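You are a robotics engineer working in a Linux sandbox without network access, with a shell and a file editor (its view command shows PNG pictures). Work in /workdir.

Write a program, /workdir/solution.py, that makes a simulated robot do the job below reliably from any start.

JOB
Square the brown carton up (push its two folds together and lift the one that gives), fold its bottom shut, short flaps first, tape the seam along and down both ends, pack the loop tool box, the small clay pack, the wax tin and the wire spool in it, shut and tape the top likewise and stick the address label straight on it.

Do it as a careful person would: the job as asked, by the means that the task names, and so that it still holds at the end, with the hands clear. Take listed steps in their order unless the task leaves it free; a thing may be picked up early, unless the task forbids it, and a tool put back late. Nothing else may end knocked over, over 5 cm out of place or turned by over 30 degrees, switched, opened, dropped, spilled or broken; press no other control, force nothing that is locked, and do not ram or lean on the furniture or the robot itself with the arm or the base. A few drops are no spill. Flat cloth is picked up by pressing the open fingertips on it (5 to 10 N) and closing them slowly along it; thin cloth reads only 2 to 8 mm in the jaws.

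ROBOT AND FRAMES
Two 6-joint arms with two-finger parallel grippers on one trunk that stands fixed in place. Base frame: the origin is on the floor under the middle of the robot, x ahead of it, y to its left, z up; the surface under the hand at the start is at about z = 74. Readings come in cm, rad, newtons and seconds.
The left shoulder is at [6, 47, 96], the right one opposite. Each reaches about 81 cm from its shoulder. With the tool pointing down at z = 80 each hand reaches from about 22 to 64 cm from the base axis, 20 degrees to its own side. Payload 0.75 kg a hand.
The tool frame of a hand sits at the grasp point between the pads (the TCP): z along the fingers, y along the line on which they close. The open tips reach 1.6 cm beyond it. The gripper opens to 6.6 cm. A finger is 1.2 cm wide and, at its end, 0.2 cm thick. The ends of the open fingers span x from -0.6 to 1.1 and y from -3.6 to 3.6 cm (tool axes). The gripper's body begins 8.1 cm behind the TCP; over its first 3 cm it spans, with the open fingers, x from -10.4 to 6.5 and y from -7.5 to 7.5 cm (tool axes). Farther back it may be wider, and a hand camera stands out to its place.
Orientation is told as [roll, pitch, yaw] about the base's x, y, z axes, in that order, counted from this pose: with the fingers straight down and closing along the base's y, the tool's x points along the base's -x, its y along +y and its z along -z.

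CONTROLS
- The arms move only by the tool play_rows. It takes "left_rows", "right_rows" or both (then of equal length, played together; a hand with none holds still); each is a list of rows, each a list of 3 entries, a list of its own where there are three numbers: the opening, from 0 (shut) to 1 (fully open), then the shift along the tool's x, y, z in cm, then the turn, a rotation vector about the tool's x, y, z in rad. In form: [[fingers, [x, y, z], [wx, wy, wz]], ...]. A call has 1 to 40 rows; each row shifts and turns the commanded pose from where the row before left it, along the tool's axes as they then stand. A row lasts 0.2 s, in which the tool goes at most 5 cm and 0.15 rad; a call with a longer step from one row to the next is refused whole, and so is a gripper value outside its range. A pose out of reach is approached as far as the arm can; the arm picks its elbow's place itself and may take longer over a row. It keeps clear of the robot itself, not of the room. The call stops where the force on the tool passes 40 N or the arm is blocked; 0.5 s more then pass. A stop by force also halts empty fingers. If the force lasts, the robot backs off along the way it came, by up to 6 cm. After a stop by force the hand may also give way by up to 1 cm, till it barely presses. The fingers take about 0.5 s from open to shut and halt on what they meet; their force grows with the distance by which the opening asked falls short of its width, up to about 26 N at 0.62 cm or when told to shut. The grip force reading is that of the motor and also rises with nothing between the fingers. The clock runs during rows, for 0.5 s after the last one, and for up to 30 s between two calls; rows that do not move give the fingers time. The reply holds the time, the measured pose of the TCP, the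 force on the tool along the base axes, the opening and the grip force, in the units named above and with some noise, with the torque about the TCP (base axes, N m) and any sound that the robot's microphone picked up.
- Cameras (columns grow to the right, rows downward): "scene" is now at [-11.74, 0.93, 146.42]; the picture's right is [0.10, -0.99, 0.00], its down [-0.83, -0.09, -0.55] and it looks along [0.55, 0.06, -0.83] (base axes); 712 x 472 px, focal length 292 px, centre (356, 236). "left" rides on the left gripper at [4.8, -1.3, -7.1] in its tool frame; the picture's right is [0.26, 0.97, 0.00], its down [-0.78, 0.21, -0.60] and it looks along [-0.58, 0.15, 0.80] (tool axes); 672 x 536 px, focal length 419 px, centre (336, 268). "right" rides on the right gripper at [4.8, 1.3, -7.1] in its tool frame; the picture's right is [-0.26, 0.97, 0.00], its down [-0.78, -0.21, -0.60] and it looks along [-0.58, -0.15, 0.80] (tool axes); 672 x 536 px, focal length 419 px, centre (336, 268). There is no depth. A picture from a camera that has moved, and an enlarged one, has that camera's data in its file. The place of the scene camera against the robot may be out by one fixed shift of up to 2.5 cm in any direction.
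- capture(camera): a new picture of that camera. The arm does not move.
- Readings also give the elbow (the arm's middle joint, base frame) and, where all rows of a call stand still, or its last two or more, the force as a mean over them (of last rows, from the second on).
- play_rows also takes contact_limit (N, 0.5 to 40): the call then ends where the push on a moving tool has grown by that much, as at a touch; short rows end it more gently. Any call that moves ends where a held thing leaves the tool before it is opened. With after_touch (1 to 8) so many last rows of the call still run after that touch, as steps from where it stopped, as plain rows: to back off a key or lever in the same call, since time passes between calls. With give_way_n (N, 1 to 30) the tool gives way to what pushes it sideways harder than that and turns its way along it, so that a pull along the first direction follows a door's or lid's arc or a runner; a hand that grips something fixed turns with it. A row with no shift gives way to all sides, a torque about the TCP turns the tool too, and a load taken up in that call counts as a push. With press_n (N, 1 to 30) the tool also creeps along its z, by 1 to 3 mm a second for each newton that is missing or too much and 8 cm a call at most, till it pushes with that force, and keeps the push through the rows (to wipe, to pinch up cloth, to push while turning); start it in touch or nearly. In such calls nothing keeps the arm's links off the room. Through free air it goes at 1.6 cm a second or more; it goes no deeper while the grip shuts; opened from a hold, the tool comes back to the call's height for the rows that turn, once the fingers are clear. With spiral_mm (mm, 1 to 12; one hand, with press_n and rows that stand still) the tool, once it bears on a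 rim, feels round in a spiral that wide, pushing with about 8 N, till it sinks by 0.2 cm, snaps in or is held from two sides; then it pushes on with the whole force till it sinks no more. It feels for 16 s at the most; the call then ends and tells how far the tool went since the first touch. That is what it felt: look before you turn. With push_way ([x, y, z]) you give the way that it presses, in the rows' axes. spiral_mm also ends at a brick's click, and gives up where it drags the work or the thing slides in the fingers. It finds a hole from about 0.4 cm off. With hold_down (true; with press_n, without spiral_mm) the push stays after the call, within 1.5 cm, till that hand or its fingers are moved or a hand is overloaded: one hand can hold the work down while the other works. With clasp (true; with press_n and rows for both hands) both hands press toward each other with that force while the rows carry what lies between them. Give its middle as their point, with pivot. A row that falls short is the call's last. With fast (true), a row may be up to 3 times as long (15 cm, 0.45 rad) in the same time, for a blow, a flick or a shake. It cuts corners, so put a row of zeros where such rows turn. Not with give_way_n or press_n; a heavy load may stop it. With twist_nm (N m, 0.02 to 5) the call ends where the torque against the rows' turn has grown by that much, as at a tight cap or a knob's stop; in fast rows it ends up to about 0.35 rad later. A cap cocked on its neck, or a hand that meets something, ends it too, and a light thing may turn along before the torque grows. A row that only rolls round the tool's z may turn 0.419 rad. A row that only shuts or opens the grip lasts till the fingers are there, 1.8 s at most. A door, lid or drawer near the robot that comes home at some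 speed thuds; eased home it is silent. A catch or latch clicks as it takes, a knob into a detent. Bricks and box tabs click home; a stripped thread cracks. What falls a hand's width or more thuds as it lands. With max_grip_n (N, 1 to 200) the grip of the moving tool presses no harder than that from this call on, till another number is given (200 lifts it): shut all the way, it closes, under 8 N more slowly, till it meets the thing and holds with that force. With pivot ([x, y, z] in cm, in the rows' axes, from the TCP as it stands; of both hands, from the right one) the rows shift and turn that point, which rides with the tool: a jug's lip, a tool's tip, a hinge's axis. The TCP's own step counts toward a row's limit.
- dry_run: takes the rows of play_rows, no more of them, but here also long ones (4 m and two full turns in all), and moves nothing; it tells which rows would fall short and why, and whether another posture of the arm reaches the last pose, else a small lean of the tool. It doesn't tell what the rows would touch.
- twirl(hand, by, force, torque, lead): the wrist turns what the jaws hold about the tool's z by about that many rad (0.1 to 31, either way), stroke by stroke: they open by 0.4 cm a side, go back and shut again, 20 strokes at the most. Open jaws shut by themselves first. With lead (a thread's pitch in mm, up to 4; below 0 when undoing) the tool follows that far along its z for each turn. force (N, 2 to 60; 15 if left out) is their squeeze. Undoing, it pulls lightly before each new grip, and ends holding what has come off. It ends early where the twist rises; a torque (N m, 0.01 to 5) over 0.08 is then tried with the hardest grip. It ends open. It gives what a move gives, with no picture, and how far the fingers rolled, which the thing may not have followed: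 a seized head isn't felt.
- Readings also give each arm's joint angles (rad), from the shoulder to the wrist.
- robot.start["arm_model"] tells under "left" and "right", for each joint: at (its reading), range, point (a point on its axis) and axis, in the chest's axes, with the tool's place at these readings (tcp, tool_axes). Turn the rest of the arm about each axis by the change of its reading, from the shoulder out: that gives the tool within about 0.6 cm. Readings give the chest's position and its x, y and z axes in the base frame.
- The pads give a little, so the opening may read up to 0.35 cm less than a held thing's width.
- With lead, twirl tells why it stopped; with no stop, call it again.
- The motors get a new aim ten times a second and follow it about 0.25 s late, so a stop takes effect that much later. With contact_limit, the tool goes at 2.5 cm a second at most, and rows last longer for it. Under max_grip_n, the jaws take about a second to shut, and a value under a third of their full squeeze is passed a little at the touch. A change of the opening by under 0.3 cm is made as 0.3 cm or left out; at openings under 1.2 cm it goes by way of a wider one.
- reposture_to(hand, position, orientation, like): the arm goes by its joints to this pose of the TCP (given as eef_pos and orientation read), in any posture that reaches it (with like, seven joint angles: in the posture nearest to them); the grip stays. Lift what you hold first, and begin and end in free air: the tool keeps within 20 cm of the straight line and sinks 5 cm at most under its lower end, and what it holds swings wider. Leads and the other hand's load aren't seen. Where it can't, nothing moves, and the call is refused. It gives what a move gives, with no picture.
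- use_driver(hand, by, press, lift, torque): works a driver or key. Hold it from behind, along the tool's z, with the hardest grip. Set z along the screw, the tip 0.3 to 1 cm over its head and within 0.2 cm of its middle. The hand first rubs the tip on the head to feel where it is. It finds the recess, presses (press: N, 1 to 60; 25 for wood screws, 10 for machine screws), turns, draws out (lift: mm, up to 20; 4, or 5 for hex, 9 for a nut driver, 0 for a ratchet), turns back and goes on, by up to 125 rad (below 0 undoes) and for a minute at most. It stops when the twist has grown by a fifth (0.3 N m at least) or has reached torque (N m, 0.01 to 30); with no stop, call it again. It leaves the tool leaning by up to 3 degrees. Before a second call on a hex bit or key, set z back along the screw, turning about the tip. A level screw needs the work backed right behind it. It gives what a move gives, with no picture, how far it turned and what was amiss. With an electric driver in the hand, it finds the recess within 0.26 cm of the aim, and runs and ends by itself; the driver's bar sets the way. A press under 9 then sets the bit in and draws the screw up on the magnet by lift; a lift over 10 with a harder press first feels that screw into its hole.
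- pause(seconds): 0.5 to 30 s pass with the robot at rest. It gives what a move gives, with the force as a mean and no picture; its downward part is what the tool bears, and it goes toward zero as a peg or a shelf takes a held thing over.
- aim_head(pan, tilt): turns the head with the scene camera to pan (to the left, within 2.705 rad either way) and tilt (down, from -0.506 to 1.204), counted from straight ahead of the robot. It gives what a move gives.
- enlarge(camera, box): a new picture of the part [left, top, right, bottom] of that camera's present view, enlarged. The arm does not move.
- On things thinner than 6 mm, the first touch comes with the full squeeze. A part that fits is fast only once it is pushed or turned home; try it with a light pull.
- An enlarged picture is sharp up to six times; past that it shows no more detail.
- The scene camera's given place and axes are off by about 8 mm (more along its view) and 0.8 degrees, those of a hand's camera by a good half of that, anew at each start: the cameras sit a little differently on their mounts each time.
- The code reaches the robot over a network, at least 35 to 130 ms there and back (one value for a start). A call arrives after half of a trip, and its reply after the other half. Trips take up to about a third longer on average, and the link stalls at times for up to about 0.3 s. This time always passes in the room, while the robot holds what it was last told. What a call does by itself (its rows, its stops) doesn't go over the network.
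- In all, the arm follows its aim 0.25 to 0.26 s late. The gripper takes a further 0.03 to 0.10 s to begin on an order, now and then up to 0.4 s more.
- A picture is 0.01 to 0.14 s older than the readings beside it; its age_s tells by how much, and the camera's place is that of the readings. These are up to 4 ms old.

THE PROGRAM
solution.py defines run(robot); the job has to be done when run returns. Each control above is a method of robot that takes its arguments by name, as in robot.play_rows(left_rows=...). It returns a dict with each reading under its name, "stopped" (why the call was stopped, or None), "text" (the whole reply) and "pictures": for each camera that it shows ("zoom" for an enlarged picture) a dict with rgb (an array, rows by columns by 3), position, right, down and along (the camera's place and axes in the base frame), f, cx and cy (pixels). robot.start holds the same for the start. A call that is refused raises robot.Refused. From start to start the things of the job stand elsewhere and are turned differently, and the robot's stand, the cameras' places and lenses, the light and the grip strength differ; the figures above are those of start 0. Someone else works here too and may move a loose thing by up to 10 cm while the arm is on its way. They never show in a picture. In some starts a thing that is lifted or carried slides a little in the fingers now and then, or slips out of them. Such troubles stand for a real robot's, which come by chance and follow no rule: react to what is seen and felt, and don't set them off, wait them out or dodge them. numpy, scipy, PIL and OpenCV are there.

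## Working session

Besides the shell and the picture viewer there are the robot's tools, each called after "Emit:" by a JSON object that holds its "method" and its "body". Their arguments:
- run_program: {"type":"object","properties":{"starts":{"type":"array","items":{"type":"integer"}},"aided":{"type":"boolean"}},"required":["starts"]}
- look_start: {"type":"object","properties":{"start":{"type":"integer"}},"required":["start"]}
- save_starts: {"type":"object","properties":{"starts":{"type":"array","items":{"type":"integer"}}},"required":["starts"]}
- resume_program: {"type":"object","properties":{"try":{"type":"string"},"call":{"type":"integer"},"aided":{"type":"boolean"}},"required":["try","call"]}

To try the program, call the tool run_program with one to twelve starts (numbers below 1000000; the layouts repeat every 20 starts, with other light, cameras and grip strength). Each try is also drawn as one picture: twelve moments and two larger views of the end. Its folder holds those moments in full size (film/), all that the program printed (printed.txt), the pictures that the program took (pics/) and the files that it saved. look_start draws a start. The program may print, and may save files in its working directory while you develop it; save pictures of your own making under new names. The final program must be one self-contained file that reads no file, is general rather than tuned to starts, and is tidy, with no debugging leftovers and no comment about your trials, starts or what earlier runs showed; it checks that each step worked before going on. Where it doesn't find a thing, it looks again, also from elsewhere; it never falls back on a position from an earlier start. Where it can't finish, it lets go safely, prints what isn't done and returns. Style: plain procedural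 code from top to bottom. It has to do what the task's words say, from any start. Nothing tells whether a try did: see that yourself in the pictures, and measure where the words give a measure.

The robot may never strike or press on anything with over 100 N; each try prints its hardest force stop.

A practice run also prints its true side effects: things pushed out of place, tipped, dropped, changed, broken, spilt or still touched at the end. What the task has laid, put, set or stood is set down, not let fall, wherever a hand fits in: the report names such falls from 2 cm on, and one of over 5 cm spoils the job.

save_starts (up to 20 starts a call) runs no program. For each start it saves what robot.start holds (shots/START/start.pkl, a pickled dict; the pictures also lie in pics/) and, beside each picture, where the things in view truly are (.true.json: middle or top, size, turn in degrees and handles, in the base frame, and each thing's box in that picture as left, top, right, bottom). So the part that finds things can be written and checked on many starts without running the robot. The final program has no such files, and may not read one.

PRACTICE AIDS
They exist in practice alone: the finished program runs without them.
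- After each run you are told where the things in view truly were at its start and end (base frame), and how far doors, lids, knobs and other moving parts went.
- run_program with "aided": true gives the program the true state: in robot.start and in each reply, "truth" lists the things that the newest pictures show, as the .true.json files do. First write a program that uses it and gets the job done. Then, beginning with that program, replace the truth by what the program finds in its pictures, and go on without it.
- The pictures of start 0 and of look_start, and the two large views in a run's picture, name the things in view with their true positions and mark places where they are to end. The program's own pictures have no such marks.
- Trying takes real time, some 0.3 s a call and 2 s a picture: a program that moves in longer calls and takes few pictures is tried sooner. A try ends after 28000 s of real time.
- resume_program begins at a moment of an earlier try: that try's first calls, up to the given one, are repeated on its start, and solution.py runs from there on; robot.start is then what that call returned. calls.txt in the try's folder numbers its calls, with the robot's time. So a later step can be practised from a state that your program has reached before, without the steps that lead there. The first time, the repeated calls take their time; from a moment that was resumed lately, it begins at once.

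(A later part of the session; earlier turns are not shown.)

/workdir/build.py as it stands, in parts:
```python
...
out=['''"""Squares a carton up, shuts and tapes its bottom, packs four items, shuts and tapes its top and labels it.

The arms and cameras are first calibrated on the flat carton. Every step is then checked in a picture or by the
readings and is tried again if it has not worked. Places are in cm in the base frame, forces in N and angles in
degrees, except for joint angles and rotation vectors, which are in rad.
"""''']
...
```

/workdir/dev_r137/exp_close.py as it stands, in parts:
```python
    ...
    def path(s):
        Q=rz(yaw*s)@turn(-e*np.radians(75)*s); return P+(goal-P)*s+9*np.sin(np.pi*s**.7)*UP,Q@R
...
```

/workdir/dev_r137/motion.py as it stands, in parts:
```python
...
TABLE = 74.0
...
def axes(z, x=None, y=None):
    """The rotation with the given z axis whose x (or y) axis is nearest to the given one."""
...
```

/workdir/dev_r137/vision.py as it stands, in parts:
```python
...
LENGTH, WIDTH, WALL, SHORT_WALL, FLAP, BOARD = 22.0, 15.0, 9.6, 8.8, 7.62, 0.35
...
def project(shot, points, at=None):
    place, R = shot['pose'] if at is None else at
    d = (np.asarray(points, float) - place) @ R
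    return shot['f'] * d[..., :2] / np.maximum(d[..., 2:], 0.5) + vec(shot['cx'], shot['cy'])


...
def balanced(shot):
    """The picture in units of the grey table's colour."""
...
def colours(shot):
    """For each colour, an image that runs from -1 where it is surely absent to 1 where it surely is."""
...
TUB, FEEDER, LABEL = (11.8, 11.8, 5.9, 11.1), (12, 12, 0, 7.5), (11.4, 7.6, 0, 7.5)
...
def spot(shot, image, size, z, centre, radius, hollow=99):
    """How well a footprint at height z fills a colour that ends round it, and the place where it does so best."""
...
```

View /workdir/v/a.png

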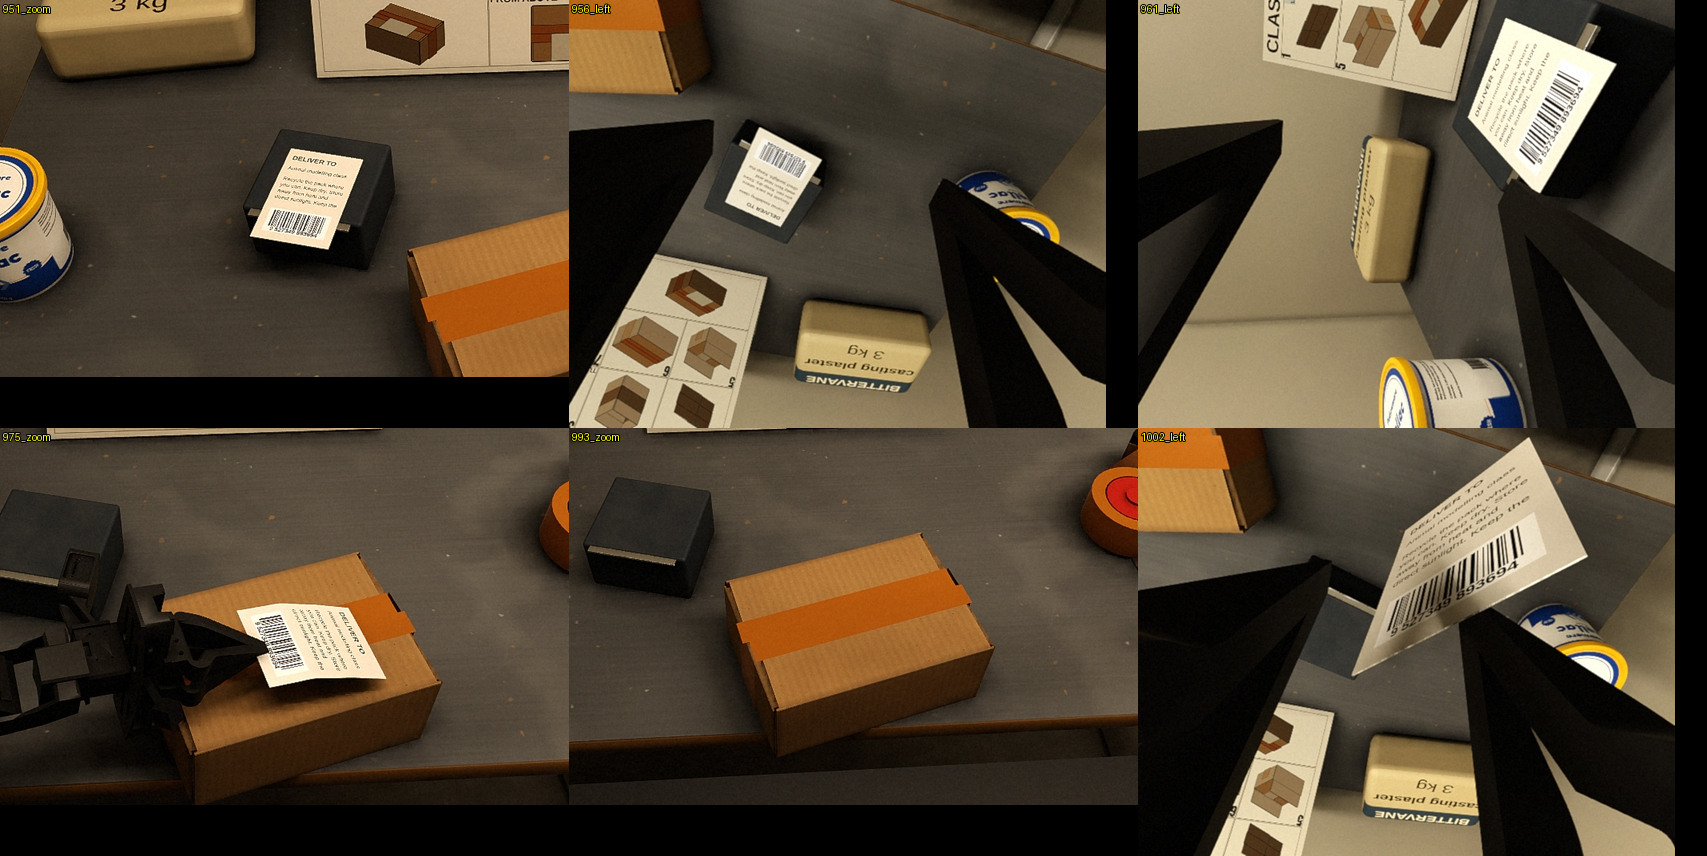

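```bash
cd /workdir; sed -n 1,75p dev/vision.py; grep -n "def spot(" -A22 dev/vision.py; grep -n "^LABEL\|^FEEDER" dev/*.py; grep -n "def hold\b" -A12 dev/motion.py; grep -n "def send" -A45 dev/motion.py; cat v/checks.py
```

```text
from motion import *

LENGTH, WIDTH, WALL, SHORT_WALL, FLAP, BOARD = 22.0, 15.0, 9.6, 8.8, 7.62, 0.35
LENS = {'left': vec(4.8, -1.3, -7.1), 'right': vec(4.8, 1.3, -7.1)}
FACING = {'left': axes([-0.58, 0.15, 0.8], x=[0.26, 0.97, 0]), 'right': axes([-0.58, -0.15, 0.8], x=[-0.26, 0.97, 0])}


# ---------------------------------------------------------------- pictures

def camera_pose(camera, shot, offset=None, mount=None):
    """Where a camera truly was for a picture, given the errors of the joints and of its mount."""
    place, R = shot['position'], axes(shot['along'], x=shot['right'])
    mount = S[camera]['mount'] if mount is None else mount
    if camera == 'scene':
        return place + mount[:3], turn(mount[3:]) @ R
    offset = S[camera]['offset'] if offset is None else offset
    (p0, R0), (p1, R1) = shot['tool'], fk(camera, shot['joints'] + offset)
    return p1 + R1 @ (R0.T @ (place - p0) + mount[:3]), R1 @ turn(mount[3:]) @ R0.T @ R


def take(robot, camera, box=None):
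    if camera in HANDS:
        note(robot.pause(seconds=0.5))
    if box is None:
        shot = dict(note(robot.capture(camera=camera))['pictures'][camera])
    else:
        shot = dict(note(robot.enlarge(camera=camera, box=box))['pictures']['zoom'])
    if camera in HANDS:
        shot.update(tool=read_pose(camera), joints=read_joints(camera))
    shot['pose'] = camera_pose(camera, shot)
    return shot


def project(shot, points, at=None):
    place, R = shot['pose'] if at is None else at
    d = (np.asarray(points, float) - place) @ R
    return shot['f'] * d[..., :2] / np.maximum(d[..., 2:], 0.5) + vec(shot['cx'], shot['cy'])


def close_up(robot, centre, radius):
    """An enlarged picture of the scene camera round a point."""
    whole = S['overview']
    u, v = project(whole, centre)
    r = radius * whole['f'] / ((centre - whole['pose'][0]) @ whole['pose'][1][:, 2])
    rows, columns = whole['rgb'].shape[:2]
    box = np.clip([u - 1.5 * r, v - r, u + 1.5 * r, v + r], 0, [columns, rows, columns, rows])
    return take(robot, 'scene', [int(b) for b in box])


def plan_view(shot, image, z, centre, radius):
    """An image as if all lay at height z and was seen from above, and the place of each half centimetre in it."""
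    steps = np.arange(-radius, radius, 0.5)
    grid = np.stack(np.meshgrid(centre[0] + steps, centre[1] + steps, z, indexing='ij'), -1)[:, :, 0]
    uv = project(shot, grid).astype(np.float32) - 0.5
    return cv2.remap(image, uv[..., 0], uv[..., 1], cv2.INTER_LINEAR, borderValue=np.nan), grid


def find_edges(shot, channel, points, along, inward, reach, at=None, least=0.06):
    """Seeks the step in a channel across each point of a model's edges: image points, normals, found."""
    uv = project(shot, points, at)
    tangent = project(shot, points + 0.1 * along, at) - uv
    normal = tangent[:, ::-1] * vec(-1, 1) / np.linalg.norm(tangent, axis=1, keepdims=True)
    normal *= -np.sign(((project(shot, points + 0.1 * inward, at) - uv) * normal).sum(1, keepdims=True))
    steps = np.arange(-reach - 2, reach + 2.01, 0.25)
    probes = uv[:, None] + steps[None, :, None] * normal[:, None] - 0.5
    values = map_coordinates(channel, [probes[..., 1], probes[..., 0]], order=1, cval=np.nan)
    steps = steps[4:-4]
    fall = np.nan_to_num(values[:, :-8] - values[:, 8:]) * (1 - 0.3 * np.abs(steps) / reach)
    peak = fall.max(1, keepdims=True)
    near = np.clip(fall.argmax(1)[:, None] + np.arange(-4, 5), 0, len(steps) - 1)
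    share = np.maximum(np.take_along_axis(fall, near, 1) - 0.5 * peak, 0) + 1e-9
    return uv + normal * ((steps[near] * share).sum(1) / share.sum(1))[:, None], normal, peak[:, 0] > least


def edge_points(edges, spacing=1.2):
353:def spot(shot, image, size, z, centre, radius, hollow=99):
354-    """How well a footprint at height z fills a colour that ends round it, and the place where it does so best."""
355-    reach = int(np.hypot(*size[:2])) + 7
356-    view, grid = plan_view(shot, image, z, centre, radius + reach / 2)
357-    patch, found = np.stack(np.meshgrid(*[np.arange(-reach, reach + 1) / 2] * 2, indexing='ij'), -1), []
358-    for yaw in range(-80, 100, 180 if size[2] else 10):
359-        out = beside(patch, (0, 0, yaw, *size))
360-        inside, ring = (out < 0) & (out > -hollow), (out > 0.7) & (out < 3)
361-        match = cv2.filter2D(np.nan_to_num(view, nan=-0.3), -1, (inside / inside.sum() - ring / ring.sum()) / 2)
362-        match = match[reach:-reach, reach:-reach]
363-        k = np.unravel_index(match.argmax(), match.shape)
364-        found.append((match[k], vec(*grid[reach:, reach:][k][:2], yaw)))
365-    return max(found, key=first)
366-
367-
368-def fit_solids(shot, image, solids, guess, turns=True):
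369-    return climb(lambda x: covered(shot, image, solids(x))[0], guess, vec(1, 1, 6 * turns), 4)[0]
370-
371-
372-def in_sight(shot, colour, names):
373-    """A colour, made neutral where the carton or some other things may hide it."""
374-    hidden = [solid(np.add(thing, (0, 0, 0, 1, 1, 0.5 * (thing[5] > 0), 0.3)), 7 * (name == 'label'))
375-              for name, thing in S['things'].items() if name in names]
186:def hold(hand, name, least=0):
187-    """Notes what a hand holds, and the width under which it has been lost."""
188-    S[hand].update(holds=name, least=least, load=None, contact=TIP)
189-
190-
191-def rest(hand):
192-    """Takes the place where the arm stands for its aim."""
193-    arm = S[hand]
194-    arm.update(aim=pose(hand), q=joints(hand), way=np.zeros(6), trim=np.zeros(6), push=np.zeros(3), strain=np.zeros(6),
195-               goal=(*arm['sent'], arm['grip']))
196-
197-
198-def command(hand, q):
265:def send(robot, goals, **options):
266-    """Plays as many goals as fit into one call and tells how many were reached."""
267-    trail, reached = {hand: [S[hand]['sent']] for hand in goals[0]}, []
268-    for k, goal in enumerate(goals):
269-        pieces = max(len(line(trail[hand][-1], goal[hand], 4.8, 0.145)) for hand in trail)
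270-        reached += [k] * (pieces - 1) + [k + 1]
271-        for hand in trail:
272-            trail[hand] += [(p, R, goal[hand][2]) for p, R in line(trail[hand][-1], goal[hand], count=pieces)]
273-    rows = {hand + '_rows': [[b[2], (a[1].T @ (b[0] - a[0])).tolist(), rotvec(a[1].T @ b[1]).tolist()]
274-                             for a, b in zip(poses, poses[1:41])] for hand, poses in trail.items()}
275-    reply = note(robot.play_rows(**rows, **options))
276-    why, last = reply['stopped'], min(40, len(reached))
277-    for hand in trail:
278-        S[hand]['sent'] = read_pose(hand) if why else trail[hand][last][:2]
279-    if why:
280-        row = re.search(r'row (\d+)', why)
281-        if not (row and 'left the tool' in why):
282-            raise Mishap(why)
283-        return min(reached[min(int(row[1]), last) - 1], len(goals) - 1)
284-    for hand in re.findall(r'(left|right) hand out of reach', reply['text']):
285-        anchor(robot, hand)
286-        if hand in trail and np.linalg.norm(S[hand]['sent'][0] - trail[hand][last][0]) > 3.5:
287-            raise Mishap(f'a pose is out of reach of the {hand} hand')
288-    return reached[last - 1]
289-
290-
291-def anchor(robot, hand):
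292-    """Makes the commanded pose known again by sending the arm to where it stands."""
293-    r, S[hand]['sent'] = S['read'], read_pose(hand)
294-    try:
295-        note(robot.reposture_to(hand=hand, position=list(r[hand + '_eef_pos']), orientation=list(r[hand + '_orientation']),
296-                                like=list(r[hand + '_joint angles'])))
297-    except robot.Refused:
298-        pass
299-
300-
301-def move(robot, hand, p, R=None, step=2.0):
302-    play(robot, {hand: line(S[hand]['aim'], (p, S[hand]['aim'][1] if R is None else R), step)})
303-
304-
305-def shift(robot, hand, d, step=2.0):
306-    move(robot, hand, S[hand]['aim'][0] + d, step=step)
307-
308-
309-def grip(robot, hand, opening, rows=2, **options):
310-    S[hand]['grip'] = opening
import os,re,sys,glob
def checks(run):
    fs=sorted([f for f in os.listdir(run+'/pics') if f.endswith('.png')],key=lambda f:int(f.split('_')[0]))
    out=[]
    for i in range(len(fs)-3):
        k=[f.split('_')[1][:-4] for f in fs[i:i+4]]; n=[int(f.split('_')[0]) for f in fs[i:i+4]]
        if k==['zoom','zoom','left','right'] and n[1]==n[0]+1 and n[0]>300: out.append([run+'/pics/'+f for f in fs[i+1:i+4]])
    return out
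if __name__=='__main__':
    for r in sorted(glob.glob('runs/131_*')):
        print(r,[c[0].split('/')[-1][:-9] for c in checks(r)])
```

```bash
cd /workdir; grep -n "def colours" -A32 dev/vision.py; grep -n "LABEL.*=" dev/*.py | head -3; grep -n "def covered" -A16 dev/vision.py;  grep -n "def paint" -A10 dev/vision.py; grep -n "def look_for(" -A32 dev/job.py
```

```text
130:def colours(shot):
131-    """For each colour, an image that runs from -1 where it is surely absent to 1 where it surely is."""
132-    if 'colours' not in shot:
133-        rgb = balanced(shot)
134-        level = rgb.mean(2)
135-        r, g, b = np.moveaxis(rgb / (level[..., None] + 0.15), 2, 0)
136-        bright, warm = ramp(level, 1.35, 1.75), ramp(r - b, 0.12, 0.28)
137-        red, green = ramp(r - 1.7 * g, 0, 0.5), ramp(g - np.maximum(r, b), 0.1, 0.3)
138-        blue = np.minimum(ramp(b - np.maximum(r, g), 0.15, 0.45), ramp(rgb[..., 2], 0.4, 0.8))
139-        shot['colours'] = dict(
140-            red=np.maximum(red, np.minimum(bright, 0)), green=np.maximum(green, np.minimum(bright, 0)),
141-            blue=np.maximum(blue, np.minimum(bright, 0)),
142-            orange=np.maximum(ramp(r - b, 0.85, 1.2), -np.clip((level - 0.3) / 0.25, 0.1, 1)),
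143-            cream=np.minimum(np.maximum(bright, np.minimum(warm, 0.5)), -np.maximum(green, ramp(r - 2.2 * g, 0, 0.5))),
144-            white=np.minimum(ramp(level, 0.4, 2), ramp(r - b, 0.6, 0.3)),
145-            pale=np.minimum(np.minimum(ramp(r - b, 0.6, 0.4), -green), ramp(shot['rgb'].mean(2), 40, 80)),
146-            yellow=np.minimum(ramp(g - b, 0.5, 0.8), ramp(r - g, 0.6, 0.4)),
147-            brown=np.maximum(ramp(r - b, 0.2, 0.5), -np.clip((level - 0.35) / 0.25, 0.1, 1)),
148-            shades=np.dstack([np.log(level + 0.1), 0.7 * (r - b)]))
149-    return shot['colours']
150-
151-
152-# ---------------------------------------------------------------- the flat carton and the calibration
153-
154-def flat_model(place):
155-    """The edges of the flaps that lie on top of the flat carton at (x, y, yaw) of its middle."""
156-    edges, half, slot = [], (LENGTH + WIDTH) / 2, 0.27
157-    for s in (1, -1):
158-        for a, b, root, za, zb in ((WIDTH - half + slot, half - slot, WALL / 2, 1.22, 1.22),
159-                                   (slot - half, WIDTH - half - slot, SHORT_WALL / 2, 0.71, 1.21)):
160-            near, far = s * root, s * (root + FLAP)
161-            edges += [((a, near, za), (a, far, za), (1, 0, 0)), ((b, near, zb), (b, far, zb), (-1, 0, 0)),
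162-                      ((a, far, za), (b, far, zb), (0, -s, 0))]
dev/mock.py:54:        t=T['address label']; p=vec(*t['centre'][:2],t['yaw']%180-90); S['things'].update(label=(*p,*LABEL),feeder=(*beyond(p,2),*FEEDER)); return True
dev/see2.py:100:TUB, FEEDER, LABEL_SIZE = (11.8, 11.8, 5.9, 11.1), (12, 12, 0, 7.5), (11.4, 7.6, 0, 7.5)
dev/vision.py:315:TUB, FEEDER, LABEL = (11.8, 11.8, 5.9, 11.1), (12, 12, 0, 7.5), (11.4, 7.6, 0, 7.5)
106:def covered(shot, image, solids, covers=()):
107-    """The sum and the mean of an image over the outlines of some solids, less those of some others."""
108-    mask = paint(shot, paint(shot, np.zeros(image.shape, np.uint8), solids, 1), covers, 0)
109-    mean = cv2.mean(image, mask)[0]
110-    return mean * cv2.countNonZero(mask), mean
111-
112-
113-def balanced(shot):
114-    """The picture in units of the grey table's colour."""
115-    grid = np.stack(np.meshgrid(np.arange(30, 62), np.arange(-40, 42), TABLE), -1).reshape(-1, 3)
116-    rgb = cv2.GaussianBlur(shot['rgb'].astype(np.float32), (0, 0), 0.8)
117-    uv = project(shot, grid).astype(int)
118-    some = rgb[tuple(uv[((uv >= 0) & (uv < rgb.shape[1::-1])).all(1)].T[::-1])]
119-    grey = some[np.ptp(some, axis=1) < 0.28 * some.mean(1)]
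120-    if len(grey) < 20:
121-        return rgb / 90
122-    level = grey.mean(1)
98:def paint(shot, image, solids, value):
99-    """Fills the outlines of convex solids, each given by its corners."""
100-    for corners in solids:
101-        uv = np.clip(project(shot, corners) - 0.5, -3000, 3000)
102-        cv2.fillConvexPoly(image, cv2.convexHull((16 * uv).astype(np.int32)), value, shift=4)
103-    return image
104-
105-
106-def covered(shot, image, solids, covers=()):
107-    """The sum and the mean of an image over the outlines of some solids, less those of some others."""
108-    mask = paint(shot, paint(shot, np.zeros(image.shape, np.uint8), solids, 1), covers, 0)
96:def look_for(robot, name, find, places):
97-    """Seeks a thing round each of some places (x, y, radius): from the head, then from a hand held high near by."""
98-    park(robot, *HANDS)
99-    for x, y, radius in places:
100-        if find(close_up(robot, vec(x, y, TABLE + 2), radius + 6), (x, y), radius):
101-            return
102-    for x, y, radius in places:
103-        hand = 'left' if y > -12 else 'right'
104-        swing(robot, hand, vec(np.clip(x - 18, 24, 40), y + 4 * SIDE[hand], 108), DOWN)
105-        shot = take(robot, hand)
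106-        park(robot, hand)
107-        if find(shot, (x, y), radius):
108-            return
109-    raise Mishap(f'the {name} was not found')
110-
111-
112-def box_at(place):
113-    u = rz(place[YAW]) @ LEFT
114-    return vec(place[X], place[Y], TABLE + WALL + (FLAP if S['stance'] == 'on flaps' else 0.2)), u, np.cross(u, UP)
115-
116-
117-def moved(box, aside, up=0):
118-    return box[0] + aside * box[2] + up * UP, *box[1:]
119-
120-
121-def find_carton(shot, shifts, free):
122-    """Fits the carton, starting at some shifts from where it was, with the named flaps at any angle."""
123-    fits = [fit_carton(shot, S['carton'] + np.r_[shift, np.zeros(6)], S['stance'], (X, Y, YAW, SKEW, *free)) for shift in shifts]
124-    state, edges, brown = max(fits, key=lambda fit: fit[1] + 0.3 * fit[2])
125-    DEBUG(None, 'carton', state, edges, brown, shot)
126-    found = edges > 0.4 and brown > 0.5 and np.linalg.norm((state - S['carton'])[:2]) < 20
127-    if found:
128-        flare = FLAP * cos_sin(max(28, -state[NEAR], -state[FAR]))[1]
```

```bash
cd /workdir; sed -n 113,129p dev/vision.py; cat > /tmp/l.py <<'E'
import sys,json,glob,os,cv2,numpy as np
sys.path.insert(0,'/workdir/dev')
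import vision
from vision import *
def load(f):
    j=json.load(open(f[:-4]+'.json')); s={k:np.array(v) if isinstance(v,list) else v for k,v in j.items()}
    s['rgb']=cv2.imread(f)[:,:,::-1].copy(); s['pose']=(s['position'],axes(s['along'],x=s['right'])); return s
def stats(shot):
    grid = np.stack(np.meshgrid(np.arange(30, 62), np.arange(-40, 42), TABLE), -1).reshape(-1, 3)
    rgb = cv2.GaussianBlur(shot['rgb'].astype(np.float32), (0, 0), 0.8)
    uv = project(shot, grid).astype(int)
    some = rgb[tuple(uv[((uv >= 0) & (uv < rgb.shape[1::-1])).all(1)].T[::-1])]
    grey = some[np.ptp(some, axis=1) < 0.28 * some.mean(1)]
    return len(some),len(grey)
if __name__=='__main__':
  for n in ('951','975','993'):
    s=load(f'/workdir/runs/139_start236/pics/{n}_zoom.png')
    w=colours(s)['white']; b=balanced(s)
    m=b.mean(2)>np.percentile(b.mean(2),96)
    print(n,stats(s),b[m].mean(0),s['rgb'][m].mean(0),w[m].mean(), spot(s,w,LABEL,TABLE+WALL+4.4,(34,-10),7))
    cv2.imwrite(f'/tmp/w{n}.png',np.uint8(127+127*w))
E
python3 /tmp/l.py; python3 mont.py v/a.png 3 0.7 /tmp/w951.png /tmp/w975.png /tmp/w993.png
```

```text
def balanced(shot):
    """The picture in units of the grey table's colour."""
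    grid = np.stack(np.meshgrid(np.arange(30, 62), np.arange(-40, 42), TABLE), -1).reshape(-1, 3)
    rgb = cv2.GaussianBlur(shot['rgb'].astype(np.float32), (0, 0), 0.8)
    uv = project(shot, grid).astype(int)
    some = rgb[tuple(uv[((uv >= 0) & (uv < rgb.shape[1::-1])).all(1)].T[::-1])]
    grey = some[np.ptp(some, axis=1) < 0.28 * some.mean(1)]
    if len(grey) < 20:
        return rgb / 90
    level = grey.mean(1)
    return rgb / np.median(grey[np.abs(level / np.percentile(level, 72, method='nearest') - 1.05) < 0.2], axis=0)


def ramp(image, low, high):
    return np.clip(2 * (image - low) / (high - low) - 1, -1, 1).astype(np.float32)


951 (1684, 174) [0.93793046 0.9408013  0.94328356] [239.5050212  218.54727367 185.38562821] -0.32416266 (np.float32(0.1170587), array([ 35.5, -14.5, -10. ]))
975 (1886, 265) [0.9214039  0.93388855 0.94365364] [236.40868854 220.58588113 190.18797887] -0.33377248 (np.float32(0.26316357), array([ 30., -11.,  90.]))
993 (2038, 187) [4.1913433 3.0004826 1.6654259] [176.65156587 119.33244068  58.03801235] -0.9175779 (np.float32(0.39972287), array([ 40. ,  -3.5, -80. ]))
```

View /workdir/v/a.png

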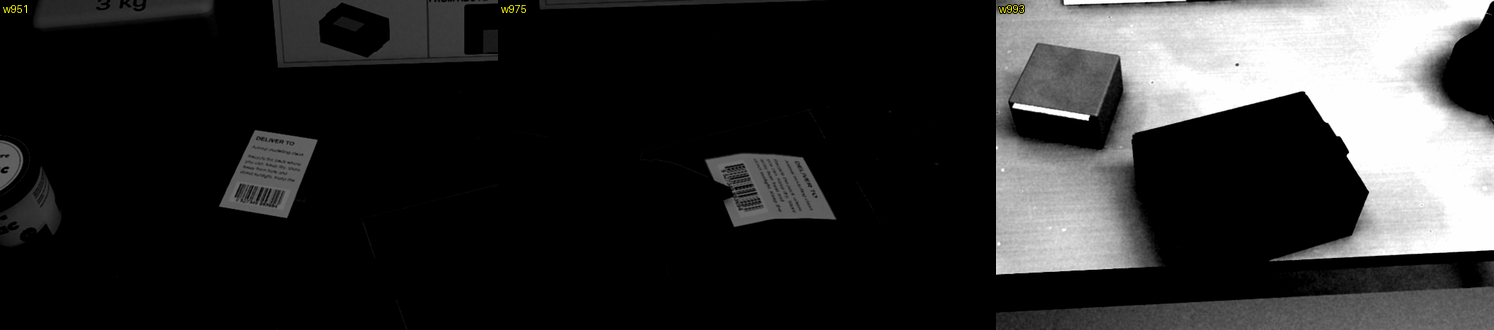

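```bash
cd /workdir; grep -n "balanced(\|colours(" dev/{vision,job,front,back}.py | cut -c1-170; grep -n "def calibrate" -A48 dev/*.py | grep -v "^dev/\(see2\|exp\)" | cut -d- -f3- | head -70; grep -n "def begin" -A16 dev/{motion,job}.py; ls runs | wc -l; ls shots | tr '\n' ' '; ls runs/139_start236/pics | sort -n | head -30 | tr '\n' ' '
```

```text
dev/vision.py:113:def balanced(shot):
dev/vision.py:130:def colours(shot):
dev/vision.py:133:        rgb = balanced(shot)
dev/vision.py:377:    return paint(shot, colours(shot)[colour].copy(), hidden, -0.1)
dev/vision.py:400:    white = colours(shot)['white']
dev/vision.py:415:    match, place = spot(shot, colours(shot)['yellow'], TUB, TABLE + TUB[3], centre, radius, hollow=1)
dev/vision.py:423:    view, grid = plan_view(shot, colours(shot)['brown'], TABLE, (28, 15), 30)
dev/vision.py:556:    brown, shades = colours(shot)['brown'], colours(shot)['shades']
dev/back.py:53:    share = covered(shot, np.float32(colours(shot)[PACKING[name][3]] > 0.5), [inside])[1]
dev/vision.py:286:def calibrate(robot):
    """Finds the errors of both arms and all three cameras from views of the flat carton; gives its place."""
    S['scene'] = dict(mount=np.zeros(6))
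    park(robot, *HANDS)
    note(robot.aim_head(pan=(-0.05, -0.17, 0.15)[S['attempt'] % 3], tilt=0.85))
    S['overview'] = take(robot, 'scene')
    rough = spot_flat(S['overview'])
    if rough is None:
        raise Mishap('the flat carton was not found')
    rough = find_flat(robot, rough)
    views = gather_views(robot, rough)
    if np.abs(find_flat(robot, rough) - rough).max() > 1.2:
        raise Mishap('the flat carton has been moved')
    errors, place, good = fit_errors(views, rough)
    if not good:
        raise Mishap('the views of the flat carton do not agree')
    for camera in errors:
        S[camera].update(errors[camera])
    S['overview']['pose'] = camera_pose('scene', S['overview'])
    park(robot, *HANDS)
    return place


# ---------------------------------------------------------------- the things on the table
# A size is (length, width, rounding, height); a thing is its place (x, y, yaw) followed by its size.
# An item has a size, a colour and the height at which that colour begins.

ITEMS = {'loop tool box': ((13, 3.8, 0, 2.4), 'green', 0), 'clay pack': ((9, 4.5, 0, 3.2), 'cream', 0),
         'wire spool': ((4.8, 4.8, 2.4, 3.4), 'blue', 3.1), 'wax tin': ((5.1, 5.1, 2.55, 2.6), 'red', 0)}
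TUB, FEEDER, LABEL = (11.8, 11.8, 5.9, 11.1), (12, 12, 0, 7.5), (11.4, 7.6, 0, 7.5)
CORNERS = np.array([(a, b) for a in (-1, 1) for b in (-1, 1)])
CIRCLE = np.array(cos_sin(np.arange(0, 360, 15))).T


def placed(points, place):
    return points @ rz(place[2]).T + vec(*place[:2], TABLE)


def beyond(place, ahead, aside=0):
    return vec(*place[:3]) + rz(place[2]) @ vec(ahead, aside, 0)


def beside(points, thing):
    """How far points lie outside a thing's footprint."""
    x, y, yaw, length, wide, rounding = thing[:6]
    local = np.abs((points[..., :2] - vec(x, y)) @ rz(yaw)[:2, :2]) - vec(length, wide) / 2 + rounding
    return np.linalg.norm(np.maximum(local, 0), axis=-1) + np.minimum(local.max(-1), 0) - rounding


dev/motion.py:175:def begin(robot):
dev/motion.py-176-    S.clear()
dev/motion.py-177-    S.update(read={}, things={}, stance='lying')
dev/motion.py-178-    note(robot.start)
dev/motion.py-179-    for hand in HANDS:
dev/motion.py-180-        S[hand] = dict(offset=np.zeros(6), mount=np.zeros(6), grip=1.0)
dev/motion.py-181-        hold(hand, None)
dev/motion.py-182-        anchor(robot, hand)
dev/motion.py-183-        rest(hand)
dev/motion.py-184-
dev/motion.py-185-
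dev/motion.py-186-def hold(hand, name, least=0):
dev/motion.py-187-    """Notes what a hand holds, and the width under which it has been lost."""
dev/motion.py-188-    S[hand].update(holds=name, least=least, load=None, contact=TIP)
dev/motion.py-189-
dev/motion.py-190-
dev/motion.py-191-def rest(hand):
185
0 1 10 11 12 13 14 15 16 17 18 19 2 3 4 5 6 7 8 9 000_left.json 000_left.png 000_right.json 000_right.png 000_scene.json 000_scene.png 008_scene.json 008_scene.png 009_zoom.json 009_zoom.png 010_zoom.json 010_zoom.png 015_left.json 015_left.png 019_left.json 019_left.png 023_left.json 023_left.png 026_left.json 026_left.png 030_left.json 030_left.png 034_left.json 034_left.png 037_left.json 037_left.png 041_left.json 041_left.png 045_left.json 045_left.png 
```

```bash
cd /workdir; cat > /tmp/l2.py <<'E'
exec(open('/tmp/l.py').read().split("if __name__")[0])
import pickle
def samples(shot):
    grid = np.stack(np.meshgrid(np.arange(30, 62), np.arange(-40, 42), TABLE), -1).reshape(-1, 3)
    rgb = cv2.GaussianBlur(shot['rgb'].astype(np.float32), (0, 0), 0.8)
    uv = project(shot, grid).astype(int)
    return rgb[tuple(uv[((uv >= 0) & (uv < rgb.shape[1::-1])).all(1)].T[::-1])]+1
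def tint(s):
    some=samples(s); c=some/some.mean(1,keepdims=True); ok=(np.ptp(c,axis=1)<0.55)&(some.mean(1)>20)
    return np.median(c[ok],axis=0), ok.mean(), np.median(some[ok].mean(1))
if __name__=='__main__':
  seen=set(); rows=[]
  for r in sorted(glob.glob('/workdir/runs/1[2-3]*_start*'))[::-1]:
    st=int(r.split('start')[1])
    if st in seen or not os.path.isdir(r+'/pics'): continue
    fs=sorted([f for f in os.listdir(r+'/pics') if f.endswith('.png')],key=lambda f:int(f.split('_')[0]))
    sc=[f for f in fs if 'scene' in f]
    if len(sc)<3 or int(sc[1].split('_')[0])>12: continue
    seen.add(st)
    t,share,lev=tint(load(r+'/pics/'+sc[2]))
    hs=[]
    for h in ('left','right'):
        ts=[tint(load(r+'/pics/'+f))[0] for f in [f for f in fs if h in f][1:8]]
        m=np.nanmedian(ts,axis=0); hs.append(m[0]-m[2])
    rows.append((t[0]-t[2],st,t[1],share,lev,*hs))
  for row in sorted(rows): print('%.2f st %d g %.2f share %.2f lev %.0f  L %.2f R %.2f'%row)
E
python3 /tmp/l2.py 2>/dev/null
```

```text
-0.10 st 221 g 1.02 share 0.61 lev 74  L -0.09 R -0.06
-0.09 st 228 g 1.00 share 0.58 lev 54  L 0.00 R -0.04
-0.08 st 2 g 0.99 share 0.54 lev 61  L -0.10 R -0.10
-0.08 st 238 g 0.98 share 0.61 lev 69  L 0.01 R -0.08
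-0.07 st 110 g 0.98 share 0.67 lev 75  L -0.10 R -0.03
-0.07 st 7 g 1.00 share 0.60 lev 69  L -0.01 R -0.06
-0.03 st 118 g 0.98 share 0.60 lev 56  L -0.10 R -0.07
-0.03 st 237 g 0.99 share 0.57 lev 64  L -0.01 R -0.01
-0.02 st 9 g 1.00 share 0.64 lev 64  L -0.12 R -0.09
-0.01 st 115 g 1.02 share 0.59 lev 54  L 0.08 R 0.16
0.01 st 125 g 1.02 share 0.61 lev 63  L -0.05 R 0.02
0.02 st 12 g 0.99 share 0.59 lev 52  L -0.06 R -0.03
0.02 st 129 g 1.01 share 0.57 lev 56  L 0.03 R -0.03
0.02 st 131 g 1.02 share 0.56 lev 90  L -0.03 R -0.02
0.03 st 3 g 0.99 share 0.59 lev 69  L 0.01 R -0.00
0.03 st 160 g 1.01 share 0.57 lev 68  L 0.04 R 0.02
0.03 st 57 g 1.00 share 0.60 lev 66  L -0.02 R 0.07
0.04 st 43 g 1.02 share 0.58 lev 47  L 0.04 R 0.13
0.04 st 211 g 1.00 share 0.56 lev 69  L 0.11 R 0.05
0.04 st 123 g 1.02 share 0.58 lev 57  L 0.11 R 0.11
0.04 st 120 g 1.00 share 0.58 lev 57  L -0.09 R 0.04
0.05 st 0 g 1.03 share 0.58 lev 73  L 0.10 R 0.05
0.05 st 140 g 1.01 share 0.58 lev 61  L 0.18 R 0.09
0.05 st 202 g 1.02 share 0.61 lev 59  L 0.03 R 0.07
0.06 st 136 g 1.00 share 0.64 lev 59  L 0.11 R 0.15
0.06 st 230 g 0.99 share 0.61 lev 62  L 0.06 R 0.10
0.07 st 223 g 1.03 share 0.59 lev 52  L 0.03 R 0.06
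0.07 st 128 g 1.02 share 0.59 lev 64  L 0.09 R 0.06
0.07 st 130 g 1.03 share 0.60 lev 48  L 0.11 R 0.04
0.08 st 139 g 1.00 share 0.57 lev 44  L 0.06 R 0.03
0.08 st 111 g 1.01 share 0.58 lev 56  L 0.04 R 0.06
0.08 st 105 g 0.99 share 0.60 lev 65  L -0.05 R 0.04
0.08 st 132 g 1.03 share 0.57 lev 60  L 0.08 R 0.12
0.08 st 15 g 1.01 share 0.57 lev 66  L 0.11 R 0.13
0.09 st 134 g 1.02 share 0.59 lev 51  L 0.04 R 0.10
0.09 st 124 g 1.02 share 0.59 lev 58  L 0.20 R 0.19
0.09 st 239 g 1.01 share 0.61 lev 65  L 0.07 R 0.09
0.09 st 122 g 1.00 share 0.55 lev 80  L 0.03 R 0.01
0.09 st 138 g 1.04 share 0.59 lev 53  L 0.02 R 0.10
0.10 st 113 g 0.99 share 0.60 lev 59  L 0.08 R 0.18
0.12 st 55 g 1.02 share 0.58 lev 58  L 0.11 R 0.06
0.12 st 50 g 0.99 share 0.63 lev 56  L 0.22 R 0.09
0.12 st 114 g 1.02 share 0.56 lev 71  L 0.11 R 0.01
0.13 st 52 g 0.99 share 0.64 lev 55  L 0.07 R 0.10
0.13 st 41 g 1.03 share 0.59 lev 52  L 0.08 R 0.12
0.13 st 226 g 1.00 share 0.57 lev 53  L 0.04 R 0.07
0.13 st 126 g 1.01 share 0.56 lev 51  L 0.09 R 0.10
0.14 st 119 g 1.01 share 0.60 lev 54  L 0.09 R 0.11
0.14 st 106 g 1.00 share 0.57 lev 48  L 0.14 R 0.08
0.14 st 64 g 1.02 share 0.62 lev 63  L 0.20 R 0.16
0.14 st 220 g 1.03 share 0.53 lev 59  L 0.05 R 0.14
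0.14 st 121 g 1.01 share 0.61 lev 91  L 0.16 R 0.20
0.15 st 59 g 0.98 share 0.60 lev 65  L 0.01 R 0.14
0.15 st 116 g 1.00 share 0.62 lev 57  L 0.11 R 0.07
0.16 st 103 g 1.03 share 0.59 lev 62  L 0.17 R 0.16
0.16 st 109 g 1.00 share 0.61 lev 54  L 0.18 R 0.10
0.16 st 49 g 1.02 share 0.63 lev 61  L 0.18 R 0.19
0.16 st 112 g 1.01 share 0.57 lev 51  L 0.26 R 0.23
0.17 st 135 g 1.01 share 0.55 lev 56  L 0.17 R 0.14
0.18 st 104 g 1.01 share 0.63 lev 70  L 0.19 R 0.19
0.18 st 108 g 1.00 share 0.61 lev 56  L 0.11 R 0.05
0.18 st 208 g 1.02 share 0.60 lev 64  L 0.17 R 0.17
0.18 st 133 g 1.03 share 0.59 lev 55  L 0.02 R 0.18
0.18 st 5 g 1.01 share 0.57 lev 60  L 0.16 R 0.25
0.18 st 117 g 1.02 share 0.57 lev 55  L 0.28 R 0.21
0.19 st 137 g 1.01 share 0.56 lev 59  L 0.16 R 0.16
0.21 st 234 g 1.00 share 0.54 lev 48  L 0.17 R 0.19
0.21 st 11 g 1.00 share 0.54 lev 56  L 0.16 R 0.11
0.21 st 225 g 0.99 share 0.55 lev 54  L 0.26 R 0.17
0.22 st 13 g 1.02 share 0.59 lev 54  L 0.10 R 0.14
0.23 st 4 g 1.00 share 0.58 lev 56  L 0.14 R 0.19
0.23 st 102 g 1.03 share 0.53 lev 76  L 0.27 R 0.18
0.23 st 58 g 1.00 share 0.60 lev 75  L 0.24 R 0.22
0.23 st 200 g 1.00 share 0.54 lev 66  L 0.26 R 0.22
0.23 st 60 g 0.98 share 0.53 lev 62  L 0.17 R 0.17
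0.23 st 101 g 1.00 share 0.57 lev 60  L 0.21 R 0.22
0.24 st 100 g 1.03 share 0.55 lev 80  L 0.25 R 0.20
0.26 st 46 g 1.02 share 0.55 lev 68  L 0.17 R 0.32
0.27 st 127 g 1.00 share 0.56 lev 53  L 0.26 R 0.24
0.27 st 107 g 1.01 share 0.53 lev 54  L 0.19 R 0.25
0.30 st 180 g 1.02 share 0.54 lev 59  L 0.25 R 0.27
0.34 st 236 g 1.02 share 0.59 lev 66  L 0.24 R 0.15
```

```bash
cd /workdir; cp -r dev dev_r139; cat > /tmp/l3.py <<'E'
exec(open('/tmp/l2.py').read().split("if __name__=='__main__':\n  seen")[0])
from multiprocessing import Pool
def ref(some,t,lim):
    grey = some[np.ptp(some/t, axis=1) < lim * some.mean(1)]
    if len(grey)<20: return np.full(3,90.)
    level = grey.mean(1)
    return np.median(grey[np.abs(level / np.percentile(level, 72, method='nearest') - 1.05) < 0.2], axis=0)
def one(r):
    fs=sorted([f for f in os.listdir(r+'/pics') if f.endswith('.png')],key=lambda f:int(f.split('_')[0]))
    sc=[f for f in fs if 'scene' in f]
    ov=load(r+'/pics/'+sc[2]); t,_,lev=tint(ov); out=[]
    for f in fs:
        if int(f.split('_')[0])<int(sc[2].split('_')[0]): continue
        some=samples(load(r+'/pics/'+f))-1
        out.append((r,f,lev,ref(some,1,.28),ref(some,t,.28),ref(some,t,.2)))
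    return out
if __name__=='__main__':
    rs=sorted(glob.glob('/workdir/runs/13[489]_start*'))+glob.glob('/workdir/runs/*_start180')[-1:]
    with Pool(8) as p: res=sum(p.map(one,rs),[])
    pickle.dump(res,open('/tmp/ref.pkl','wb'))
    for kind in ('zoom','left','right'):
        sel=[x for x in res if kind in x[1]]
        for j in (3,4,5):
            q=np.array([x[j].mean()/x[2] for x in sel]); print(kind,len(sel),j,np.percentile(q,[0,.2,1,10,50,90,99,99.8,100]).round(2),'fallback',sum((x[j]==90).all() for x in sel))
        for j in (4,5):
            d=np.array([np.abs(np.log(x[j]/x[3])).max() for x in sel]); print('   diff',j,np.percentile(d,[50,90,99]).round(3),(d>.15).sum())
E
time python3 /tmp/l3.py 2>&1 | tail -30; nproc
```

```text
zoom 2410 3 [0.57 0.58 0.81 0.93 1.17 1.29 3.34 3.35 3.41] fallback 23
zoom 2410 4 [0.74 0.8  0.82 0.93 1.16 1.28 1.34 1.4  1.76] fallback 5
zoom 2410 5 [0.74 0.8  0.82 0.93 1.16 1.28 1.34 1.4  1.76] fallback 5
   diff 4 [1.000e-03 1.700e-02 1.249e+00] 121
   diff 5 [1.000e-03 1.600e-02 1.248e+00] 120
left 694 3 [0.49 0.51 0.58 0.81 1.19 1.71 3.91 5.81 5.82] fallback 15
left 694 4 [0.48 0.5  0.57 0.79 1.17 1.73 3.45 5.8  5.82] fallback 4
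left 694 5 [0.49 0.53 0.59 0.8  1.19 1.75 3.91 5.81 5.82] fallback 6
   diff 4 [0.004 0.157 0.835] 71
   diff 5 [0.003 0.095 0.772] 62
right 685 3 [0.17 0.18 0.29 0.61 1.27 1.72 2.15 2.36 3.28] fallback 82
right 685 4 [0.13 0.19 0.26 0.48 1.23 1.71 2.11 2.27 2.4 ] fallback 80
right 685 5 [0.2  0.24 0.32 0.57 1.25 1.72 2.09 2.28 2.41] fallback 80
   diff 4 [0.004 0.144 0.917] 68
   diff 5 [0.003 0.071 0.792] 52
2
real	0m33.234s
user	0m51.040s
sys	0m10.972s
```

```bash
cd /workdir; grep -n "def gather_views" -A22 dev/vision.py; grep -n "def fit_errors" -A40 dev/vision.py | head -60; grep -n "take(robot, *['h]" dev/{job,front,back,vision}.py | cut -c1-190; cat dev/dbg.py | head -40
```

```text
240:def gather_views(robot, rough):
241-    centre = vec(rough[0], rough[1], TABLE + 1)
242-    views = [('scene', close_up(robot, centre, 21))]
243-    for hand in HANDS:
244-        for p, R in viewpoints(hand, centre, 9):
245-            try:
246-                swing(robot, hand, p, R)
247-            except (Mishap, robot.Refused):
248-                rest(hand)
249-                continue
250-            views.append((hand, take(robot, hand)))
251-        park(robot, hand)
252-    return views
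253-
254-
255-def fit_errors(views, rough):
256-    """The errors of the joints and cameras, and the flat carton's place, that best explain the views."""
257-    def unpack(y):
258-        errors = {'scene': dict(mount=np.r_[1.5 * y[24:27], np.radians(0.6) * y[27:30]])}
259-        for hand, z in zip(HANDS, (y[:12], y[12:24])):
260-            errors[hand] = dict(offset=np.radians([0.7, 0.4, 0.4, 3, 3, 3]) * z[:6],
261-                                mount=np.r_[FACING[hand] @ (vec(0.3, 0.3, 0.8) * z[6:9]), np.radians(0.3) * z[9:]])
262-        return errors, rough + vec(3, 3, 5) * y[30:]
255:def fit_errors(views, rough):
256-    """The errors of the joints and cameras, and the flat carton's place, that best explain the views."""
257-    def unpack(y):
258-        errors = {'scene': dict(mount=np.r_[1.5 * y[24:27], np.radians(0.6) * y[27:30]])}
259-        for hand, z in zip(HANDS, (y[:12], y[12:24])):
260-            errors[hand] = dict(offset=np.radians([0.7, 0.4, 0.4, 3, 3, 3]) * z[:6],
261-                                mount=np.r_[FACING[hand] @ (vec(0.3, 0.3, 0.8) * z[6:9]), np.radians(0.3) * z[9:]])
262-        return errors, rough + vec(3, 3, 5) * y[30:]
263-
264-    def distances(y):
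265-        errors, place = unpack(y)
266-        points = flat_model(place)[0]
267-        return [((project(shot, points, camera_pose(camera, shot, **errors[camera])) - seen[0]) * seen[1]).sum(1)[seen[2]]
268-                if seen else np.zeros(0) for (camera, shot), seen in zip(views, sightings)]
269-
270-    def misfit(y, scale):
271-        d = np.concatenate(distances(y))
272-        return np.r_[y, np.sign(d) * scale * np.sqrt(np.log1p((d / scale) ** 2)) / 5]
273-
274-    sightings, y = [flat_sighting(shot, rough) for _, shot in views], np.zeros(33)
275-    for scale in (40, 8, 3):
276-        y = least_squares(misfit, y, args=(scale,), ftol=1e-4).x
277-    for reach in (8, 4):
278-        errors, place = unpack(y)
279-        sightings = [find_edges(shot, redness(shot), *flat_model(place), reach, camera_pose(camera, shot, **errors[camera]))
280-                     for camera, shot in views]
281-        y = least_squares(misfit, y, args=(reach / 3,), ftol=1e-4).x
282-    matched = [camera for (camera, _), d in zip(views, distances(y)) if (np.abs(d) < 2.5).sum() > 50]
283-    return (*unpack(y), 'scene' in matched and min(matched.count(hand) for hand in HANDS) >= 5)
284-
285-
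286-def calibrate(robot):
287-    """Finds the errors of both arms and all three cameras from views of the flat carton; gives its place."""
288-    S['scene'] = dict(mount=np.zeros(6))
289-    park(robot, *HANDS)
290-    note(robot.aim_head(pan=(-0.05, -0.17, 0.15)[S['attempt'] % 3], tilt=0.85))
291-    S['overview'] = take(robot, 'scene')
292-    rough = spot_flat(S['overview'])
293-    if rough is None:
294-        raise Mishap('the flat carton was not found')
295-    rough = find_flat(robot, rough)
dev/job.py:105:        shot = take(robot, hand)
dev/job.py:368:        if not find_gun([take(robot, 'right')], known, 12, [(0, 0)], known[2] + np.arange(-36, 37, 12)):
dev/job.py:381:        above = take(robot, 'right')
dev/job.py:511:    seen = handle_in_hand(take(robot, 'right'))
dev/job.py:662:        shot = take(robot, hand)
dev/front.py:22:    S['overview'] = take(robot, 'scene')
dev/front.py:102:        if not find_item(take(robot, 'left'), name, known, 12):
dev/front.py:117:    shot = take(robot, 'left')
dev/back.py:51:    shot = take(robot, 'left')
dev/back.py:116:    seen = spot_label(take(robot, 'left'), known, 12, LABEL[3], 0.15)
dev/vision.py:47:    return take(robot, 'scene', [int(b) for b in box])
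dev/vision.py:250:            views.append((hand, take(robot, hand)))
dev/vision.py:291:    S['overview'] = take(robot, 'scene')
import pickle,json,os,sys,traceback
import numpy as np
from vision import *
np.set_printoptions(precision=2,suppress=True,linewidth=200)
def force(h): return np.array(S['read'][h+'_contact_force'])
class Counter:
    def __init__(s,robot,n=0): s._r=robot; s.n=n; s.start=robot.start; s.Refused=robot.Refused
    def __getattr__(s,name):
        f=getattr(s._r,name)
        def g(**k):
            s.n+=1
            try: r=f(**k)
            except s.Refused as e: log(f'  [{s.n}] REFUSED',name,str(e)[:150]); raise
            if 'truth' in r: T.clear(); T.update({t['name']:t for t in r['truth']}); TT.update(T)
            if r.get('stopped'): log(f'  [{s.n}] STOP',r['stopped'][:150])
            extra=[l for l in r['text'].split('\n') if l and not l.startswith(('left_','right_','time_s','chest','head pan','right joints','left joints','stopped','stops so','taken')) and 'times; it has' not in l and 'the force is the mean' not in l]
            if extra and name!='dry_run': log(f'  [{s.n}] TEXT',extra)
            if name=='play_rows':
                REC.append((s.n,S.get('step'),*[(tip(h),S[h]['aim'][0]+S[h]['aim'][1]@TIP,np.array(r[h+'_contact_force']),r[h+'_width']) for h in HANDS if not note(r) is None]))
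            return r
        return g
T={}; TT={}; REC=[]
_log=[None]
def log(*a):
    if _log[0] is None: _log[0]=open('log.txt','w')
    print(*a,file=_log[0],flush=True)
def st(tag,*hands):
    for h in hands or HANDS:
        p,R=pose(h); a=S[h]['aim']
        log(tag,h[0],'tip',tip(h).round(1),'e',(p-a[0]).round(1),'er',np.degrees(rotvec(R@a[1].T)).round(0),'F',force(h).round(0),'w',width(h),'q',joints(h).round(1))
def keep(p,name):
    os.makedirs('s',exist_ok=True)
    cv2.imwrite(f's/{name}.png',p['rgb'][:,:,::-1]); pickle.dump(({k:v for k,v in p.items() if k!='rgb'},dict(T),{k:S.get(k) for k in ('carton','stance','things','station')}),open(f's/{name}.pkl','wb'))
def fetch(f):
    p,t,*s=pickle.load(open(f[:-4]+'.pkl','rb')); p['rgb']=cv2.imread(f)[:,:,::-1].copy(); p['T']=t; p['S']=s and s[0]; return p
```

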